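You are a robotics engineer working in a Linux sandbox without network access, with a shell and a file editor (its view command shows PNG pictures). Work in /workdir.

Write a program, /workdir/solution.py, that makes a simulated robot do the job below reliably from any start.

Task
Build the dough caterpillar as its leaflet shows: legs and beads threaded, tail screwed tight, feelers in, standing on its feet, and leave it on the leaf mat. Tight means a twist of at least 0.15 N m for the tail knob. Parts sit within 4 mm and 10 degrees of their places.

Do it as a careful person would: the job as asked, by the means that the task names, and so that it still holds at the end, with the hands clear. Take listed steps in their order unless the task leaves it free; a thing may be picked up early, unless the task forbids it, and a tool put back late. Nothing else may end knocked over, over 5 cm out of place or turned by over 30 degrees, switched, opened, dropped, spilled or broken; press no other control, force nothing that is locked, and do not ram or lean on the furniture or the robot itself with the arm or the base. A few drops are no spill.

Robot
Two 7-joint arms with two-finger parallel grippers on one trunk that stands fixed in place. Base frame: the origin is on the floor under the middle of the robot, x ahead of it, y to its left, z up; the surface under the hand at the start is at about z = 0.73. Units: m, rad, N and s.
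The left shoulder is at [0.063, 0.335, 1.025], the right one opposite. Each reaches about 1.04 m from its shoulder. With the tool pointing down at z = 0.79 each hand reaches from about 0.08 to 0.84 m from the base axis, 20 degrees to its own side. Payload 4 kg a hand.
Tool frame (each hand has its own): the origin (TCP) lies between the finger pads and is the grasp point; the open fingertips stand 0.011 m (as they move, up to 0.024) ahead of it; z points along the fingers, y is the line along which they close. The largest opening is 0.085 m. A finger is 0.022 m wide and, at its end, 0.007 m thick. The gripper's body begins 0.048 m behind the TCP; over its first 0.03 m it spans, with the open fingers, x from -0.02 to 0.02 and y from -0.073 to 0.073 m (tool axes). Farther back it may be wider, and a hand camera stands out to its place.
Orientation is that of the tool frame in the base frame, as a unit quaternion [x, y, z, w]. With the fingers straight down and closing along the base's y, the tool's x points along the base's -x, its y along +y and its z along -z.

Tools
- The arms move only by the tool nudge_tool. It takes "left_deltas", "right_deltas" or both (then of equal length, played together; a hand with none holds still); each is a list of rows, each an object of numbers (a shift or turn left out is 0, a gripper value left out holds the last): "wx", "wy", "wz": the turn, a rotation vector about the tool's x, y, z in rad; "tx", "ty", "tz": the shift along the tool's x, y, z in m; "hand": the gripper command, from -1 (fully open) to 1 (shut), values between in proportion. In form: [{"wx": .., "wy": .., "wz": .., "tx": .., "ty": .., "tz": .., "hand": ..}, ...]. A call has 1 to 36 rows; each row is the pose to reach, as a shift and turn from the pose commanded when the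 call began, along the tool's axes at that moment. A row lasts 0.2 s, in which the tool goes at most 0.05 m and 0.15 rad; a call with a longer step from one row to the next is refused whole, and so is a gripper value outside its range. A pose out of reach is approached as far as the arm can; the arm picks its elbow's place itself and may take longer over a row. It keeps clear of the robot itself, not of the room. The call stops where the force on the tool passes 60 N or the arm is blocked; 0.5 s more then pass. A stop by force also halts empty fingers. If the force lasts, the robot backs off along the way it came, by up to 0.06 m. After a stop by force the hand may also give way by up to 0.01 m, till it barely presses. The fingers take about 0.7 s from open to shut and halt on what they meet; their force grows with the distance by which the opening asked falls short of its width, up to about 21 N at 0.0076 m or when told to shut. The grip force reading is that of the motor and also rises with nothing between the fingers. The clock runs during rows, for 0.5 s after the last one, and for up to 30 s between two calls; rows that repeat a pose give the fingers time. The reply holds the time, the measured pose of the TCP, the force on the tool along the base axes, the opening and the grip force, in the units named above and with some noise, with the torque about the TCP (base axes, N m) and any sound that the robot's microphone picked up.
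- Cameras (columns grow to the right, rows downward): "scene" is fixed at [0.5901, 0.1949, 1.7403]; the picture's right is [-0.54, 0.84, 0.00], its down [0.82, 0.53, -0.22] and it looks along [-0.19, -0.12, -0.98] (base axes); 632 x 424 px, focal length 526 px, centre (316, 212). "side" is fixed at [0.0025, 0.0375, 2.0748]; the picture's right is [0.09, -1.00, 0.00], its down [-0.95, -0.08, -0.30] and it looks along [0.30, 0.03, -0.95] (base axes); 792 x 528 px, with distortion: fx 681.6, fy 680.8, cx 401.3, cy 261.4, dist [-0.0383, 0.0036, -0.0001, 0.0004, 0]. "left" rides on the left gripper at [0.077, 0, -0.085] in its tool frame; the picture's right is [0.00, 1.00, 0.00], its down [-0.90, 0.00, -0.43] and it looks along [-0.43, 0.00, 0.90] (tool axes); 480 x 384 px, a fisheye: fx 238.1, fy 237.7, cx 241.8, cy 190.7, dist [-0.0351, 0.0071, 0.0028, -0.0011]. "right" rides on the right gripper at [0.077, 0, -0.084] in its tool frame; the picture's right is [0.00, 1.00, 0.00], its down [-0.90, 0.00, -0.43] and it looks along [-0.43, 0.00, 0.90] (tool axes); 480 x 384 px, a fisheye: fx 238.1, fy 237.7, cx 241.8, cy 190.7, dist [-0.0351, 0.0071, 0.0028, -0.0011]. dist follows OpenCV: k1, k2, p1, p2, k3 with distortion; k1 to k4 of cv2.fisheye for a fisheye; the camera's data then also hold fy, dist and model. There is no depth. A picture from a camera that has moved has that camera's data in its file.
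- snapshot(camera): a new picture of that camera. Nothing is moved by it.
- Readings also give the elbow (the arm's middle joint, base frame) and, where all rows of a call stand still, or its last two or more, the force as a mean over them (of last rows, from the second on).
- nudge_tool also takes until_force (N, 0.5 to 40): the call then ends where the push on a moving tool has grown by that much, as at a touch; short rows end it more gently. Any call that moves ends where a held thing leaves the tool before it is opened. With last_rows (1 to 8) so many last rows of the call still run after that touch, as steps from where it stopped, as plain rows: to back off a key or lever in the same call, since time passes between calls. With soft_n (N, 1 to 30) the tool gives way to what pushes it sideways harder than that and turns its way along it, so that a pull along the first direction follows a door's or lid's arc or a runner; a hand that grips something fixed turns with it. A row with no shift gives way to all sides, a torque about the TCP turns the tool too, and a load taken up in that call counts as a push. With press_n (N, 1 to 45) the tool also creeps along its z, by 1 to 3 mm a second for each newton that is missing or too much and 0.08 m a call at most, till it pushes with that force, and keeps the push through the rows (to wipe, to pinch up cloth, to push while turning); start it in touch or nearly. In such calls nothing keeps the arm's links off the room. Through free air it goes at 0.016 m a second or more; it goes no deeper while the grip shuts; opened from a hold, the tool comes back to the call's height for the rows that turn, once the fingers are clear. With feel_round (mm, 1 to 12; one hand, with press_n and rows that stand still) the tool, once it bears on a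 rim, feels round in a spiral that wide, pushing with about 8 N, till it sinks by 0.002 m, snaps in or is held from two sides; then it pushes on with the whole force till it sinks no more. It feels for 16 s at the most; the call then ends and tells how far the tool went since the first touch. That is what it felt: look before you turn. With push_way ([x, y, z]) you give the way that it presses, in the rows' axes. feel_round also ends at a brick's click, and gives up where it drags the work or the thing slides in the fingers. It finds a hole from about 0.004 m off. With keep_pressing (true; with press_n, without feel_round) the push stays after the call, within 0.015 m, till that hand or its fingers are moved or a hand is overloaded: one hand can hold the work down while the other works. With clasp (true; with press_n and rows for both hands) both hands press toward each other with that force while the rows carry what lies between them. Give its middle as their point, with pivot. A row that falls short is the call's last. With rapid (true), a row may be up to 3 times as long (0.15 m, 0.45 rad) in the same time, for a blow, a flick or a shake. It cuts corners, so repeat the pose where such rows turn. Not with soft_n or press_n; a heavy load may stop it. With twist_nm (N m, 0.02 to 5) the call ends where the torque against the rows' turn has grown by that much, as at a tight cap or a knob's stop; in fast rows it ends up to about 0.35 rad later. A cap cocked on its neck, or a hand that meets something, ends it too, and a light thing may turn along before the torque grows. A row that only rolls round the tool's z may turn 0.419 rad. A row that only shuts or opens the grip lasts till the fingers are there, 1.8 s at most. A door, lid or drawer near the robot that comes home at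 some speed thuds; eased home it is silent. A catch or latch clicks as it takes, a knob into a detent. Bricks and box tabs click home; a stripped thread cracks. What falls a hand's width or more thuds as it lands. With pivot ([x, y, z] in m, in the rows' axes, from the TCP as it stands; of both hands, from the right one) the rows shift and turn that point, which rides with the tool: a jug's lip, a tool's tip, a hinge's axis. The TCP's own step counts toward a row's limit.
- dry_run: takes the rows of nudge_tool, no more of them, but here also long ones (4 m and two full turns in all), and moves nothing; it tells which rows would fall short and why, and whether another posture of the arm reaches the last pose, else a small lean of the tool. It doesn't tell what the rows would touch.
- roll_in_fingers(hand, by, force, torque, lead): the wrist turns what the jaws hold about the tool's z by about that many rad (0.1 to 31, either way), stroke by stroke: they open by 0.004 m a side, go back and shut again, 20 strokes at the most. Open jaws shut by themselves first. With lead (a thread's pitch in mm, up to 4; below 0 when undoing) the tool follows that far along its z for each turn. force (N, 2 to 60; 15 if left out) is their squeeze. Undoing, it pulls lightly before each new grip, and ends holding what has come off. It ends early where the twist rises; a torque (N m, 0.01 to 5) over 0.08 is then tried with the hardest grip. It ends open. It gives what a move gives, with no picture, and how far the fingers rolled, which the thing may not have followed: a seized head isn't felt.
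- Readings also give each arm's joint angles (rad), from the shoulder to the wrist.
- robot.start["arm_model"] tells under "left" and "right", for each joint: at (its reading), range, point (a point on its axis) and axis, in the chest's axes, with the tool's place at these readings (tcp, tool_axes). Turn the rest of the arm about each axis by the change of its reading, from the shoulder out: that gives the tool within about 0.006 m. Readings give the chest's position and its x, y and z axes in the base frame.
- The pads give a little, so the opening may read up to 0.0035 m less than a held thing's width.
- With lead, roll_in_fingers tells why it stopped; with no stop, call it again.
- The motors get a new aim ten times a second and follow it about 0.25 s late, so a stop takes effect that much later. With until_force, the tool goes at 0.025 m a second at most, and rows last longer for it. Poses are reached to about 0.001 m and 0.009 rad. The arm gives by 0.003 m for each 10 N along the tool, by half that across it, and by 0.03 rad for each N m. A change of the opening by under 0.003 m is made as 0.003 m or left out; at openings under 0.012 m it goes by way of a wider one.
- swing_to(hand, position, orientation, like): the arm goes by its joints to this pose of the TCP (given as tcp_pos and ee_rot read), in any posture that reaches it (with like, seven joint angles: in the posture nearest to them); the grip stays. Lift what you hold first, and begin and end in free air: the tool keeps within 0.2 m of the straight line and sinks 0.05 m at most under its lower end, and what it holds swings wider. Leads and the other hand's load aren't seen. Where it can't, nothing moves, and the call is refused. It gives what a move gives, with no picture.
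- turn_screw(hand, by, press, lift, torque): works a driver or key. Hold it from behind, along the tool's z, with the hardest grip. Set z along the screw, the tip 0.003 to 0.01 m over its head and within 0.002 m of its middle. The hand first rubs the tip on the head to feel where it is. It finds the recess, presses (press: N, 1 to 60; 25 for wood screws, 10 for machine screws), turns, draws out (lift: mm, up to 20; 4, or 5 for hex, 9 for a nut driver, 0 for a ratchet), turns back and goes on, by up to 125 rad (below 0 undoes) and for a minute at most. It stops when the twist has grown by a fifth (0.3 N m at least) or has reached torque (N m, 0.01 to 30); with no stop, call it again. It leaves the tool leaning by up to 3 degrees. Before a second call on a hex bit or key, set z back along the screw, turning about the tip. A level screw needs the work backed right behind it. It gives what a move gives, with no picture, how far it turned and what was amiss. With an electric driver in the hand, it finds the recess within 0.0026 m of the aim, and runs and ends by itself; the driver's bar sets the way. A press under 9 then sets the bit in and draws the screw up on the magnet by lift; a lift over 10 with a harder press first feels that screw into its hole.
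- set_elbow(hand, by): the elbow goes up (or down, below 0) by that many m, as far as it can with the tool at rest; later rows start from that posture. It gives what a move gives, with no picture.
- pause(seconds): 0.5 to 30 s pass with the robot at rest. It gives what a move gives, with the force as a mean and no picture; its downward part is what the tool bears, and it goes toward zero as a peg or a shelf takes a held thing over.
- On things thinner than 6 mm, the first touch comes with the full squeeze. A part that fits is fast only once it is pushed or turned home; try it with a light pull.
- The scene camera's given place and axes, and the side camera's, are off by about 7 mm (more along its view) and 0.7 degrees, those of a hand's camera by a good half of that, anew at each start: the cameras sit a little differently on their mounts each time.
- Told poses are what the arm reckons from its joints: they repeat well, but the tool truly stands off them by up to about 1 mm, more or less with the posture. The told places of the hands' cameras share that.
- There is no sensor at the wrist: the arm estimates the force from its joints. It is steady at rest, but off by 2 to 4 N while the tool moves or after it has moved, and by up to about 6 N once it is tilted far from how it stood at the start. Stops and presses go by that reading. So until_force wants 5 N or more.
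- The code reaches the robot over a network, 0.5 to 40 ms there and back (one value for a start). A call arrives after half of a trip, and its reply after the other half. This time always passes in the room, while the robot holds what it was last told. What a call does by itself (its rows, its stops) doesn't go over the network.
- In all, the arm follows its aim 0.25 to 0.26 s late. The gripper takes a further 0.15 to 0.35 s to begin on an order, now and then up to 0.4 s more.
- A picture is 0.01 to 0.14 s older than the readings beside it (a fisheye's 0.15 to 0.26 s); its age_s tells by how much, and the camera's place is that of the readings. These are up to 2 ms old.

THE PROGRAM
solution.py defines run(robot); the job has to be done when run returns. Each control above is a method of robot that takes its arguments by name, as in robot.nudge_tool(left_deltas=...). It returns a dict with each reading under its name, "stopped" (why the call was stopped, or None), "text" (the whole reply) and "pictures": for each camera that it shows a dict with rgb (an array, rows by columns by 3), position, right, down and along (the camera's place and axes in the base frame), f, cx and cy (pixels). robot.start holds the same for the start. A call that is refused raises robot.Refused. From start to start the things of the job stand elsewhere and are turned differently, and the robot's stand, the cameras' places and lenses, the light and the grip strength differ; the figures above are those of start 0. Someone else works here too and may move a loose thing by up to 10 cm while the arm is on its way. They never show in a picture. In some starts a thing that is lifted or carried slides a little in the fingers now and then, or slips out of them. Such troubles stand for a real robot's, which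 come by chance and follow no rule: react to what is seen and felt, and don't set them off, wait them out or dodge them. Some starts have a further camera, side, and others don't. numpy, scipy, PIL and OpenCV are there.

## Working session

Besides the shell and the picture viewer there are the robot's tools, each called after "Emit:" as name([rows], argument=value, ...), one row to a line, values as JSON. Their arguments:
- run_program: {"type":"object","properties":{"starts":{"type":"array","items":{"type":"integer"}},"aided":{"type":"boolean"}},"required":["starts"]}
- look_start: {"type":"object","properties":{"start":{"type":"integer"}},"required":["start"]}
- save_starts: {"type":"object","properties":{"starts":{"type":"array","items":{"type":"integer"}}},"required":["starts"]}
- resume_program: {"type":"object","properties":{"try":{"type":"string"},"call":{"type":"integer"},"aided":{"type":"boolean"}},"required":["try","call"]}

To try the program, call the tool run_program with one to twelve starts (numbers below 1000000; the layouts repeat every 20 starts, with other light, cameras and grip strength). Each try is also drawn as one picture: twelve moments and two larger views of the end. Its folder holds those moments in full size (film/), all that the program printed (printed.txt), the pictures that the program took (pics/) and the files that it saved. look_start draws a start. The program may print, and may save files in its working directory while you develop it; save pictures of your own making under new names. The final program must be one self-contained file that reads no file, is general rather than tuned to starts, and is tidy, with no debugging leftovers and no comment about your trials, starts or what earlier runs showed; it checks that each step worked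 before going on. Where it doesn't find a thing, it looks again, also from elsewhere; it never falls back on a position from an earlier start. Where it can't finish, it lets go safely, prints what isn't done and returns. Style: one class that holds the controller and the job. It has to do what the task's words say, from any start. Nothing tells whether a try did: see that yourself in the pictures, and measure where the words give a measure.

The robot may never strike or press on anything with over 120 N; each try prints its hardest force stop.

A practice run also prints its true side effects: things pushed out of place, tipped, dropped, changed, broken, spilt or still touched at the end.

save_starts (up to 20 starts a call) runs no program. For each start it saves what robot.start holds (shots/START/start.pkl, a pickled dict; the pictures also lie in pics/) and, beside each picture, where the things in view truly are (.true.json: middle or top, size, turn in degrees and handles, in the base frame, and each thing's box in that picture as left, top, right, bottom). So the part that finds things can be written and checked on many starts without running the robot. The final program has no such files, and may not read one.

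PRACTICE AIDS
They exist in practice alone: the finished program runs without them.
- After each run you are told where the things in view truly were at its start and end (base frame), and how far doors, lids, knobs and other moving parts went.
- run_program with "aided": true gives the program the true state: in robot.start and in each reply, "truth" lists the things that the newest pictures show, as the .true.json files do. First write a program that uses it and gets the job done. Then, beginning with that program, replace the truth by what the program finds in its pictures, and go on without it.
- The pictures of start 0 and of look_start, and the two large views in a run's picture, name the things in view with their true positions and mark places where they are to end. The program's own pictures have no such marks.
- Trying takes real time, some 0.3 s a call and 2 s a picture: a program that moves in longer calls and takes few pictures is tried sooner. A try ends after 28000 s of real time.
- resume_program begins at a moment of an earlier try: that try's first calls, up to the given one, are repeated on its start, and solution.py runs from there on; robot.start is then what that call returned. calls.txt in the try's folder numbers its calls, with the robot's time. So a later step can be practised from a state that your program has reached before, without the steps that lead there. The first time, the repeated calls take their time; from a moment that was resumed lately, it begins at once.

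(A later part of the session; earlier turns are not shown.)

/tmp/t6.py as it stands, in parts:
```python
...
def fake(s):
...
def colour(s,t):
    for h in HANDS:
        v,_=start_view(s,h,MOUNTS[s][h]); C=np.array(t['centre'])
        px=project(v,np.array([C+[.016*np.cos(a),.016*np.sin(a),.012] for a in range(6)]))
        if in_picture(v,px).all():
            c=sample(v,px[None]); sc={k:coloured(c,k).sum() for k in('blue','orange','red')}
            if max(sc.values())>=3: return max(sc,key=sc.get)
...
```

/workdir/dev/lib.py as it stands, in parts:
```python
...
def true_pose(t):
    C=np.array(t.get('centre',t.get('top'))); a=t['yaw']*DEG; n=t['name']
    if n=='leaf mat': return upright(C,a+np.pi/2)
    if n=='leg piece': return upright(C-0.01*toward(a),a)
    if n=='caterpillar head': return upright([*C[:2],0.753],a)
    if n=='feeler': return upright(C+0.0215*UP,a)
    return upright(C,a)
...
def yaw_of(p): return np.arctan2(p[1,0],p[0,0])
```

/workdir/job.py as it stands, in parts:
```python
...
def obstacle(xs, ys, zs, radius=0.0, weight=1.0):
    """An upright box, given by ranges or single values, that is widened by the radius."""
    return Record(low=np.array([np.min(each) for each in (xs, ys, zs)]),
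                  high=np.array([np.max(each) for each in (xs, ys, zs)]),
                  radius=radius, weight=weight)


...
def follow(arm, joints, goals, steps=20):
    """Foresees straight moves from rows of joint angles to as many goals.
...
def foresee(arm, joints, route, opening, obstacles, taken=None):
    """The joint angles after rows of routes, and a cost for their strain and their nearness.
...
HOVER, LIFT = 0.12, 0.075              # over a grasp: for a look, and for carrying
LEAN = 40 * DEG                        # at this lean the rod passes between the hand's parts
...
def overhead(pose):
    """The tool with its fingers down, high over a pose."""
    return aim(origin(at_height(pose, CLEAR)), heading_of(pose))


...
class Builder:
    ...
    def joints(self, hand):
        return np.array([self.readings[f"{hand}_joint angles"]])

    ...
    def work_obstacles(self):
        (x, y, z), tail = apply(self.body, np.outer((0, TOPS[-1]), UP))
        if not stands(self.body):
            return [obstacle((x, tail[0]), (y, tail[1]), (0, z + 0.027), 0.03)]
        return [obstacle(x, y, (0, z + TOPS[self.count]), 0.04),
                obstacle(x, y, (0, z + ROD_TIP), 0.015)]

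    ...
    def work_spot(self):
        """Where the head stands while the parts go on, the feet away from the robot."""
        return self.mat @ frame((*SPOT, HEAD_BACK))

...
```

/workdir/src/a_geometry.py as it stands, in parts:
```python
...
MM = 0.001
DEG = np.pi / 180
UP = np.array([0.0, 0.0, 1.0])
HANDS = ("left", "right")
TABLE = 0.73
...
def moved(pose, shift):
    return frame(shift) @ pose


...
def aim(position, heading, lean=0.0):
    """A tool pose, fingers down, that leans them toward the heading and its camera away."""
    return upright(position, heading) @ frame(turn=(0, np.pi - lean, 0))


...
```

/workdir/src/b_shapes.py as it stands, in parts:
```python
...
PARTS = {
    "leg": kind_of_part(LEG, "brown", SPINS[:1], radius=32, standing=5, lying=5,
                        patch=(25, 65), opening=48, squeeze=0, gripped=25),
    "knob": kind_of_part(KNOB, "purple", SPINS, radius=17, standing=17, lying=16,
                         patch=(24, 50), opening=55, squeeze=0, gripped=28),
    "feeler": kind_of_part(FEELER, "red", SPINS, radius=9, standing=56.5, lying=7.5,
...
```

```bash
cd /workdir && cp /tmp/t6.py dev/t6.py && cat > dev/t7.py <<'EOF'
exec(open('dev/t6.py').read().split("if __name__")[0])
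def items_of(s,tr):
    items=[]
    for t in tr:
        k={'leg piece':'leg','tail knob':'knob','feeler':'feeler'}.get(t['name']) or (colour(s,t) or '?' if t['name']=='dough bead' else None)
        if k: items.append([k,true_pose(t),np.array(t['centre'])])
    for it in items:
        if it[0]=='?':
            n={k:sum(i[0]==k for i in items) for k in('blue','orange','red')}
            it[0]=[k for k,m in(('orange',2),('blue',2),('red',1)) if n[k]<m][0]
    return items
if __name__=='__main__':
  for s in range(20):
    b,tr=fake(s); b.body=b.work_spot(); items=items_of(s,tr)
    obs=[obstacle(*c[:2],(0,TABLE+PARTS[k].standing+PARTS[k].lying),PARTS[k].radius) for k,p,c in items]
    legs=sorted([it for it in items if it[0]=='leg'],key=lambda it:it[2][1])
    line=[]
    for k,p,c in legs:
        res=[]
        for name,g in (('lean',aim(np.array([-12,0,20.3])*MM,0,LEAN)),('feet',aim(np.array([3,0,20.3])*MM,np.pi,LEAN))):
            best=None
            for h in HANDS:
                G=(p@g)[None]; route=[overhead(G),moved(G,HOVER*UP),G]
                base=foresee(b.arms[h],b.joints(h),route,0.048,[],p[None])[1][0]
                q=b.joints(h); st=0
                for r in route: m=follow(b.arms[h],q,r); q=m.joints; st=max(st,m.strain[0])
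                o=foresee(b.arms[h],b.joints(h),route,0.048,obs,p[None])[1][0]-base
                w=foresee(b.arms[h],b.joints(h),route,0.048,b.work_obstacles(),p[None])[1][0]-base
                if best is None or base+o+w<best[0]: best=(base+o+w,f"{h[0]} s{st:.1f} o{o:.1f} w{w:.1f}")
            res.append(name[0]+':'+best[1])
        line.append(f"({c[0]:.2f},{c[1]:5.2f},{yaw_of(p)/DEG:4.0f}) "+' '.join(res))
    print(f'{s:2d}',' | '.join(line))
EOF
python3 dev/t7.py
```

```text
 0 (0.34,-0.23,  -5) l:l s0.0 o0.0 w0.0 f:r s0.0 o2.0 w0.0 | (0.36, 0.10, -11) l:r s0.0 o4.4 w0.0 f:l s0.0 o0.0 w53.6 | (0.37, 0.31,-172) l:l s0.0 o5.8 w0.0 f:l s2.7 o0.0 w0.0
 1 (0.35,-0.20,  35) l:l s0.0 o0.0 w0.0 f:r s0.0 o0.1 w0.0 | (0.35, 0.09, -37) l:r s0.0 o0.8 w0.0 f:r s0.0 o0.1 w0.0 | (0.45, 0.36, 134) l:l s0.0 o0.5 w0.0 f:l s0.2 o0.0 w0.0
 2 (0.38,-0.22,  36) l:l s0.7 o0.0 w0.0 f:r s0.0 o0.4 w0.0 | (0.33, 0.08, -29) l:r s0.0 o0.4 w0.0 f:r s0.0 o0.6 w0.0 | (0.39, 0.34,-177) l:l s0.0 o12.1 w0.0 f:l s2.4 o0.0 w0.0
 3 (0.34,-0.16,  57) l:l s0.2 o0.0 w0.0 f:r s0.0 o1.9 w0.0 | (0.35, 0.12, -33) l:r s0.0 o4.5 w0.0 f:l s0.0 o0.0 w10.5 | (0.46, 0.40, 145) l:l s0.0 o11.2 w0.0 f:l s0.3 o0.0 w0.0
 4 (0.39,-0.22,  44) l:l s1.4 o0.0 w0.0 f:r s0.0 o1.5 w0.0 | (0.34, 0.10, -24) l:r s0.0 o4.0 w0.0 f:r s0.0 o0.0 w6.9 | (0.38, 0.34, 165) l:l s0.0 o10.6 w0.0 f:l s5.7 o0.0 w0.0
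 5 (0.38,-0.24,  27) l:l s1.4 o0.0 w0.0 f:r s0.0 o0.3 w0.0 | (0.37, 0.07,   1) l:r s0.0 o0.0 w0.0 f:r s0.0 o0.0 w39.4 | (0.37, 0.29, 154) l:l s0.0 o3.1 w0.0 f:l s2.5 o0.0 w0.0
 6 (0.36,-0.24,  53) l:r s1.9 o0.0 w0.0 f:r s0.0 o0.0 w0.0 | (0.33, 0.09, -14) l:r s0.0 o0.0 w0.0 f:r s0.0 o0.0 w16.1 | (0.35, 0.30,-171) l:l s0.0 o6.5 w0.0 f:l s3.0 o0.0 w0.0
 7 (0.49,-0.29,  25) l:r s1.2 o0.0 w0.0 f:r s0.0 o6.8 w0.0 | (0.34, 0.10, -29) l:r s0.0 o0.0 w0.0 f:r s0.0 o0.0 w2.5 | (0.37, 0.31, 146) l:l s0.0 o5.8 w0.0 f:l s2.1 o0.0 w0.0
 8 (0.43,-0.28,  13) l:r s2.2 o0.0 w0.0 f:r s0.0 o7.7 w0.0 | (0.35, 0.08,   3) l:r s0.0 o0.0 w0.0 f:l s0.0 o0.0 w70.6 | (0.40, 0.37, 139) l:l s0.0 o3.7 w0.0 f:l s0.9 o0.0 w0.0
 9 (0.38,-0.23,   4) l:l s0.5 o0.0 w0.0 f:r s0.0 o5.4 w0.0 | (0.37, 0.09, -20) l:r s0.0 o2.8 w0.0 f:r s0.0 o1.3 w20.4 | (0.33, 0.29, 166) l:l s0.0 o10.7 w0.0 f:r s6.4 o0.0 w0.0
10 (0.36,-0.24, -10) l:l s0.6 o0.0 w0.0 f:r s0.0 o6.9 w0.0 | (0.33, 0.08, -32) l:r s0.0 o0.0 w0.0 f:r s0.0 o0.0 w0.0 | (0.35, 0.31,-175) l:l s0.0 o6.3 w0.0 f:l s3.3 o0.0 w0.0
11 (0.37,-0.19,  37) l:l s0.0 o0.0 w0.0 f:r s0.0 o0.1 w0.0 | (0.35, 0.10, -34) l:r s0.0 o0.6 w0.0 f:r s0.0 o0.0 w0.7 | (0.34, 0.33, 172) l:l s0.0 o11.0 w0.0 f:l s6.7 o0.0 w0.0
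12 (0.35,-0.24,  21) l:l s0.6 o0.0 w0.0 f:r s0.0 o3.8 w0.0 | (0.38, 0.09, -20) l:r s0.0 o3.8 w0.0 f:r s0.0 o0.4 w25.8 | (0.36, 0.27, 173) l:l s0.0 o0.0 w0.0 f:l s4.2 o0.0 w0.0
13 (0.40,-0.20,   4) l:l s0.1 o0.0 w0.0 f:r s0.0 o10.9 w0.0 | (0.34, 0.08,   0) l:r s0.0 o0.0 w0.0 f:l s0.0 o0.5 w60.2 | (0.42, 0.33,-172) l:l s0.0 o0.9 w0.0 f:l s3.1 o0.0 w0.0
14 (0.33,-0.19,  -2) l:l s0.0 o0.0 w0.0 f:r s0.0 o0.0 w0.0 | (0.36, 0.09,  -5) l:r s0.0 o0.2 w0.0 f:l s0.0 o0.1 w59.5 | (0.38, 0.36, 146) l:l s0.0 o11.0 w0.0 f:l s1.5 o0.0 w0.0
15 (0.37,-0.21,  30) l:l s0.4 o0.0 w0.0 f:r s0.0 o0.0 w0.0 | (0.36, 0.12, -34) l:r s0.0 o3.2 w0.0 f:l s0.0 o0.0 w18.3 | (0.38, 0.34, 145) l:l s0.0 o1.8 w0.0 f:l s1.6 o0.0 w0.0
16 (0.34,-0.20,  18) l:l s0.0 o0.0 w0.0 f:r s0.0 o0.7 w0.0 | (0.36, 0.09, -16) l:r s0.0 o0.0 w0.0 f:r s0.0 o0.0 w27.8 | (0.35, 0.34, 145) l:l s0.0 o4.2 w0.0 f:l s1.9 o0.0 w0.0
17 (0.36,-0.25,  53) l:r s1.7 o0.0 w0.0 f:r s0.0 o0.0 w0.0 | (0.34, 0.10, -12) l:r s0.0 o0.0 w0.0 f:l s0.0 o0.0 w48.7 | (0.37, 0.32, 140) l:l s0.0 o1.3 w0.0 f:l s1.7 o0.0 w0.0
18 (0.33,-0.20,  27) l:l s0.0 o0.0 w0.0 f:r s0.0 o0.0 w0.0 | (0.36, 0.08,   9) l:r s0.0 o0.0 w0.0 f:l s0.0 o0.0 w88.3 | (0.35, 0.31, 170) l:l s0.0 o0.6 w0.0 f:l s3.5 o0.0 w0.0
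19 (0.32,-0.20,  25) l:l s0.0 o0.0 w0.0 f:r s0.0 o0.0 w0.0 | (0.38, 0.09, -16) l:r s0.0 o0.0 w0.0 f:r s0.0 o2.0 w27.3 | (0.36, 0.36, 174) l:l s0.0 o11.0 w0.0 f:l s2.9 o0.0 w0.0
```

```bash
cd /workdir && for r in 012 013 015 016; do echo "### $r"; tail -n 22 runs/${r}_start0/printed.txt | cut -c1-420; done; ls runs/016_start0 | grep -v snap
```

```text
### 012
[('tail k', [0.619, -0.204, 0.796], -70.0, 1)]
right to [ 0.52 -0.13  0.81] err [-0.2  0.   1.6] [-0.06  0.1   0.41] strain [0.0] dq [ 0.01  0.    0.02 -0.   -0.01  0.01  0.02] F [1.0, 0.2, -0.7] []
left grip 0.085 -> 0.0853 0.0 []
left to [0.4149 0.     0.8401] err [ 0.8 -1.   0.7] [-0.15  0.35  0.06] strain [0.0, 0.0, 0.0] dq [-0.   -0.   -0.   -0.01 -0.01 -0.01  0.01] F [1.9, 0.5, -1.7] []
left to [0.4349 0.     0.7701] err [-0.2 -0.2  0.1] [ 0.06 -0.05  0.15] strain [0.0] dq [ 0.    0.   -0.   -0.   -0.    0.01  0.  ] F [-0.1, 1.2, -1.1] []
left to [0.4949 0.     0.7601] err [0.3 0.1 0.2] [ 0.   -0.05  0.  ] strain [0.0] dq [ 0.01 -0.    0.01  0.   -0.   -0.01 -0.  ] F [-0.1, 0.7, -1.5] []
left grip 0 -> 0.0493 20.3 []
[('caterp', [0.501, 0.0, 0.864], 0.0, 0), ('dough ', [0.501, 0.0, 0.802], 105.0, 0), ('dough ', [0.501, -0.001, 0.93], 100.0, 0), ('dough ', [0.501, 0.0, 0.848], 91.0, 0), ('dough ', [0.5, 0.0, 0.884], 67.0, 0), ('dough ', [0.501, -0.001, 0.966], 96.0, 0)]
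right to [ 0.503 -0.05   1.035] err [-0.3  0.3  0.4] [-0.06  0.1  -0.1 ] strain [0.0, 0.0] dq [-0.   -0.   -0.01 -0.    0.    0.   -0.01] F [1.2, 0.0, -2.1] []
{'name': 'caterpillar head', 'centre': [0.501, 0.0, 0.864], 'size': [0.054, 0.054, 0.265], 'yaw': 0.0, 'tilt': 0, 'foot_top_z': [0.732, 0.997]}
right to [0.501 0.    1.033] err [-0.3 -0.3 -0.8] [-0.06  0.1  -0.25] strain [0.0] dq [-0.01 -0.   -0.01  0.    0.01 -0.   -0.01] F [0.5, -0.4, -1.9] []
{'name': 'tail knob', 'centre': [0.501, -0.001, 1.02], 'size': [0.032, 0.032, 0.034], 'yaw': -70.0, 'tilt': 1, 'foot_top_z': [1.003, 1.037]}
STOP [0.5017 0.0001 1.021 ] [-0.1, 1.0, 0.1] ["stopped in row 8 (right hand): the force on the tool changed by as much as was asked; the commanded pose now lies on the row's line, as far along as the tool got"]
{'name': 'tail knob', 'centre': [0.501, 0.0, 1.007], 'size': [0.032, 0.032, 0.034], 'yaw': -70.0, 'tilt': 0, 'foot_top_z': [0.991, 1.024]} {'name': 'caterpillar head', 'centre': [0.501, 0.0, 0.864], 'size': [0.054, 0.054, 0.265], 'yaw': 0.0, 'tilt': 0, 'foot_top_z': [0.732, 0.997]}
[0.5024, 0.0, 1.0199] [1.0, 0.2, -0.5] [-0.07, 0.15, -0.01] 0.0475 ['fingers rolled: 10.123', 'strokes: 7']
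{'name': 'tail knob', 'centre': [0.502, 0.0, 1.006], 'size': [0.032, 0.032, 0.034], 'yaw': 71.0, 'tilt': 0, 'foot_top_z': [0.989, 1.022]} {'name': 'caterpillar head', 'centre': [0.501, 0.0, 0.865], 'size': [0.054, 0.054, 0.265], 'yaw': 0.0, 'tilt': 0, 'foot_top_z': [0.732, 0.997]}
[0.5009, 0.0028, 1.0179] [1.0, 0.2, -0.6] [-0.04, 0.11, -0.1] 0.0475 ['fingers rolled: 15.359', 'strokes: 6']
{'name': 'tail knob', 'centre': [0.501, 0.002, 1.003], 'size': [0.032, 0.032, 0.034], 'yaw': -92.0, 'tilt': 0, 'foot_top_z': [0.986, 1.02]} {'name': 'caterpillar head', 'centre': [0.501, 0.001, 0.865], 'size': [0.054, 0.054, 0.265], 'yaw': 0.0, 'tilt': 0, 'foot_top_z': [0.732, 0.997]}
[0.4978, 0.0034, 1.0165] [1.2, 0.4, 0.3] [0.0, 0.19, 0.03] 0.0475 ['fingers rolled: 12.392', 'strokes: 5']
{'name': 'tail knob', 'centre': [0.499, 0.004, 1.001], 'size': [0.032, 0.032, 0.034], 'yaw': -83.0, 'tilt': 1, 'foot_top_z': [0.983, 1.018]} {'name': 'caterpillar head', 'centre': [0.5, 0.002, 0.864], 'size': [0.054, 0.054, 0.265], 'yaw': 0.0, 'tilt': 1, 'foot_top_z': [0.731, 0.997]}
[0.498, 0.0042, 1.0167] [1.2, 1.5, -1.9] [-0.35, 0.07, -0.21] 0.0468 ['fingers rolled: 2.496', 'strokes: 3', 'stopped: the twist at the wrist rose to the torque asked for']
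{'name': 'tail knob', 'centre': [0.498, 0.005, 1.0], 'size': [0.032, 0.032, 0.034], 'yaw': 103.0, 'tilt': 1, 'foot_top_z': [0.983, 1.017]} {'name': 'caterpillar head', 'centre': [0.5, 0.002, 0.864], 'size': [0.054, 0.054, 0.265], 'yaw': 0.0, 'tilt': 1, 'foot_top_z': [0.731, 0.997]}
### 013
rest 498.6 [0.5012, 0.0003, 1.0202] F [1.4, 0.6, -0.9] T [-0.24, 0.19, -0.08] [-0.01, -0.25, -0.13] 0.0317 J7 2.009 []
roll 0.10 499.5 [0.5013, 0.0002, 1.0202] F [1.5, 1.3, -1.2] T [-0.23, 0.27, 0.07] [0.02, -0.23, -0.13] 0.0317 J7 1.923 []
roll 0.10 500.4 [0.5013, 0.0, 1.0202] F [0.8, 1.6, -1.2] T [-0.09, 0.16, 0.0] [0.02, -0.21, -0.14] 0.0317 J7 1.833 []
      knob [0.501, 0.0, 1.006] -156.0 0 head [0.501, 0.0, 0.865] 0.0 0
roll 0.10 502.4 [0.5013, 0.0, 1.0202] F [0.3, 0.3, -0.6] T [-0.03, -0.02, 0.04] [0.02, -0.22, -0.14] 0.0317 J7 1.738 []
roll 0.10 503.3 [0.5012, 0.0, 1.0202] F [1.0, -0.1, 0.1] T [0.18, 0.21, -0.16] [-0.01, -0.23, -0.14] 0.0317 J7 1.651 []
      knob [0.501, 0.0, 1.006] -168.0 0 head [0.501, 0.0, 0.865] 0.0 0
roll 0.10 505.3 [0.5015, -0.0001, 1.0201] F [0.8, 1.0, -0.1] T [-0.14, 0.1, -0.18] [0.03, -0.2, -0.13] 0.0317 J7 1.564 []
roll 0.10 506.2 [0.5015, -0.0002, 1.0201] F [0.5, 0.2, -1.0] T [-0.04, 0.02, 0.0] [0.03, -0.22, -0.12] 0.0317 J7 1.475 []
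      knob [0.501, 0.0, 1.006] -180.0 0 head [0.501, 0.0, 0.865] 0.0 0
roll 0.10 508.1 [0.5014, -0.0001, 1.0201] F [0.1, 1.0, -1.3] T [-0.14, 0.02, 0.09] [0.0, -0.23, -0.17] 0.0317 J7 1.382 []
roll 0.10 509.1 [0.5012, 0.0, 1.0201] F [0.9, 0.8, -2.1] T [-0.16, 0.1, -0.09] [-0.01, -0.23, -0.15] 0.0317 J7 1.292 []
      knob [0.501, 0.0, 1.006] 169.0 0 head [0.501, 0.0, 0.865] 0.0 0
roll 0.25 511.6 [0.5014, -0.0009, 1.02] F [-0.4, -0.4, -2.3] T [-0.11, 0.03, -0.14] [0.07, -0.2, -0.07] 0.0317 J7 1.066 []
roll 0.25 513.1 [0.5016, -0.0002, 1.0202] F [0.9, 0.9, -1.6] T [-0.06, 0.25, -0.14] [0.05, -0.17, -0.07] 0.0317 J7 0.84 []
      knob [0.502, 0.0, 1.006] 141.0 0 head [0.501, 0.0, 0.865] 0.0 0
roll 0.25 515.7 [0.5015, -0.0002, 1.0202] F [0.9, 0.4, -1.9] T [-0.28, 0.0, -0.17] [0.06, -0.21, -0.05] 0.0317 J7 0.613 []
roll 0.25 517.2 [0.5012, -0.0004, 1.0201] F [0.2, 0.3, -1.1] T [-0.04, -0.05, -0.14] [0.08, -0.21, -0.07] 0.0317 J7 0.387 []
      knob [0.502, 0.0, 1.006] 112.0 0 head [0.501, 0.0, 0.865] 0.0 0
roll 0.25 519.8 [0.5011, -0.0004, 1.0201] F [2.1, 1.2, -0.6] T [-0.14, 0.13, 0.02] [0.12, -0.27, -0.07] 0.0317 J7 0.161 []
roll 0.25 521.3 [0.501, -0.0002, 1.0199] F [0.5, -0.5, -0.3] T [0.1, -0.06, -0.02] [0.11, -0.26, -0.07] 0.0317 J7 -0.07 []
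      knob [0.501, 0.0, 1.006] 84.0 0 head [0.501, 0.0, 0.865] 0.0 0
### 015
      knob [0.501, 0.006, 1.0] 93.0 1 head [0.501, 0.003, 0.865] -1.0 1 [0.731, 0.998]
right to [0.501  0.006  1.0135] err [ 0.4 -0.2 -0.4] [0.   0.23 0.  ] strain [0.0, 0.0] dq [-0.09  0.15 -0.39 -0.01  0.29  0.14 -0.16] F [0.5, 0.2, -1.0] []
right grip 0 -> 0.032 21.5 []
left grip 0.075 -> 0.0756 0.0 []
Traceback (most recent call last):
  File "solution.py", line 118, in run
    c.hand('left',0.075); L=c.pose('left'); c.move('left',(L[0]+[-0.07,0,0.02],None),(L[0]+[-0.1,0,0.15],None),([0.34,0.15,0.98],A(30)),([0.36,0.3,1.0],A(-180)),speed=0.15,spin=1.0); look()
                                            ~~~~~~^^^^^^^^^^^^^^^^^^^^^^^^^^^^^^^^^^^^^^^^^^^^^^^^^^^^^^^^^^^^^^^^^^^^^^^^^^^^^^^^^^^^^^^^^^^^^^^^^^^^^^^^^^^^^^^^^^^^^^^^^^^^^^^^^^^
  File "solution.py", line 84, in move
    r=s.call('nudge_tool',**{h+'_deltas':s.rows(h,c)},**k)
  File "solution.py", line 65, in call
    r=getattr(s.r,name)(**k)
Refused: row 16 steps farther than a row can; nothing moved
### 016
roll -0.22 knob 138.0 [138.0] [0.516, -0.025, 0.998] bead 91.0 head -2.0 | Tz -0.02 0.08 F [1.6, 0.2, 0.7] [0.2, 0.6, -2.1] 0.0 13.8 []
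roll -0.22 knob 138.0 [138.0] [0.517, -0.025, 0.998] bead 91.0 head -2.0 | Tz -0.02 0.06 F [1.0, -0.5, -0.8] [0.2, 0.6, -2.2] 0.0 13.7 []
roll -0.22 knob 138.0 [138.0] [0.517, -0.025, 0.997] bead 91.0 head -2.0 | Tz -0.07 0.07 F [0.4, 0.0, -1.1] [-0.1, 0.6, -2.4] 0.0 13.5 []
roll -0.22 knob 138.0 [138.0] [0.517, -0.025, 0.997] bead 91.0 head -2.0 | Tz 0.03 0.06 F [0.5, 0.2, -1.7] [0.1, 0.6, -2.3] 0.0 13.7 []
roll -0.22 knob 138.0 [138.0] [0.517, -0.025, 0.997] bead 91.0 head -2.0 | Tz 0.0 0.06 F [1.2, 1.2, -1.6] [0.1, 0.7, -2.3] 0.0 13.9 []
roll -0.22 knob 137.0 [137.0] [0.518, -0.025, 0.997] bead 91.0 head -2.0 | Tz -0.11 0.06 F [1.7, 0.7, -1.5] [0.2, 0.6, -2.3] 0.0 13.9 []
roll -0.22 knob 137.0 [137.0] [0.518, -0.025, 0.997] bead 91.0 head -2.0 | Tz -0.21 0.06 F [0.3, 0.6, -0.7] [0.0, 0.7, -2.2] 0.0 13.7 []
roll -0.22 knob 137.0 [137.0] [0.518, -0.025, 0.997] bead 91.0 head -2.0 | Tz -0.04 0.07 F [1.4, 0.5, -0.4] [0.0, 0.7, -2.2] 0.0 13.6 []
roll -0.22 knob 137.0 [137.0] [0.518, -0.025, 0.997] bead 91.0 head -2.0 | Tz -0.1 0.06 F [1.0, -0.3, -0.8] [-0.2, 0.7, -2.2] 0.0 14.5 []
roll -0.22 knob 137.0 [137.0] [0.518, -0.025, 0.997] bead 91.0 head -2.0 | Tz -0.08 0.06 F [1.4, 0.1, -2.2] [-0.2, 0.7, -2.4] 0.0 13.7 []
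roll -0.22 knob 137.0 [137.0] [0.518, -0.025, 0.997] bead 91.0 head -2.0 | Tz -0.08 0.07 F [0.9, 0.3, -1.7] [0.0, 0.7, -2.4] 0.0 14.0 []
roll -0.22 knob 137.0 [137.0] [0.518, -0.025, 0.997] bead 91.0 head -2.0 | Tz -0.21 0.08 F [0.5, 0.1, -1.4] [0.0, 0.5, -2.3] 0.0 13.7 []
roll -0.22 knob 137.0 [137.0] [0.518, -0.025, 0.997] bead 91.0 head -2.0 | Tz 0.0 0.06 F [0.0, 0.5, -1.3] [-0.2, 0.6, -2.3] 0.0 13.5 []
roll -0.22 knob 137.0 [137.0] [0.518, -0.025, 0.997] bead 91.0 head -2.0 | Tz -0.06 0.07 F [0.6, 0.3, -0.4] [0.2, 0.5, -2.2] 0.0 14.3 []
roll -0.22 knob 137.0 [137.0] [0.518, -0.025, 0.997] bead 91.0 head -2.0 | Tz -0.08 0.08 F [-0.8, -0.4, -0.5] [0.1, 0.5, -2.4] 0.0 13.6 []
roll -0.22 knob 137.0 [137.0] [0.518, -0.025, 0.997] bead 91.0 head -2.0 | Tz -0.09 0.07 F [0.4, -0.1, -0.6] [0.0, 0.7, -2.3] 0.0 13.5 []
roll -0.22 knob 137.0 [137.0] [0.518, -0.025, 0.997] bead 91.0 head -2.0 | Tz -0.15 0.05 F [0.9, 0.3, -0.9] [-0.3, 0.7, -2.2] 0.0 14.3 []
roll -0.22 knob 137.0 [137.0] [0.518, -0.025, 0.997] bead 91.0 head -2.0 | Tz -0.11 0.08 F [1.3, 0.3, -1.6] [0.0, 0.4, -2.1] 0.0 14.0 []
roll -0.22 knob 137.0 [137.0] [0.518, -0.025, 0.997] bead 91.0 head -2.0 | Tz -0.1 0.06 F [1.2, 0.3, -0.4] [0.0, 0.7, -2.2] 0.0 13.5 []
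rif 0.15 knob 137.0 [137.0] [0.518, -0.025, 0.997] bead 91.0 head -2.0 | Tz -0.14 0.08 F [1.2, 0.0, -0.3] [0.1, 0.4, -2.3] 0.0 13.8 ['fingers rolled: 0.0', 'strokes: 0', 'stopped: the jaws are shut, and hold nothing']
rif 0.2 knob 137.0 [137.0] [0.518, -0.025, 0.997] bead 91.0 head -2.0 | Tz -0.15 0.06 F [1.3, 0.1, -0.3] [0.3, 0.7, -2.5] 0.0 13.8 ['fingers rolled: 0.0', 'strokes: 0', 'stopped: the jaws are shut, and hold nothing']
rif 0.25 knob 137.0 [137.0] [0.518, -0.025, 0.997] bead 91.0 head -2.0 | Tz -0.13 0.07 F [1.2, 0.1, -0.4] [0.3, 0.6, -2.4] 0.0 14.2 ['fingers rolled: 0.0', 'strokes: 0', 'stopped: the jaws are shut, and hold nothing']
calls.txt
film
film.png
pics
printed.txt
solution.py
```

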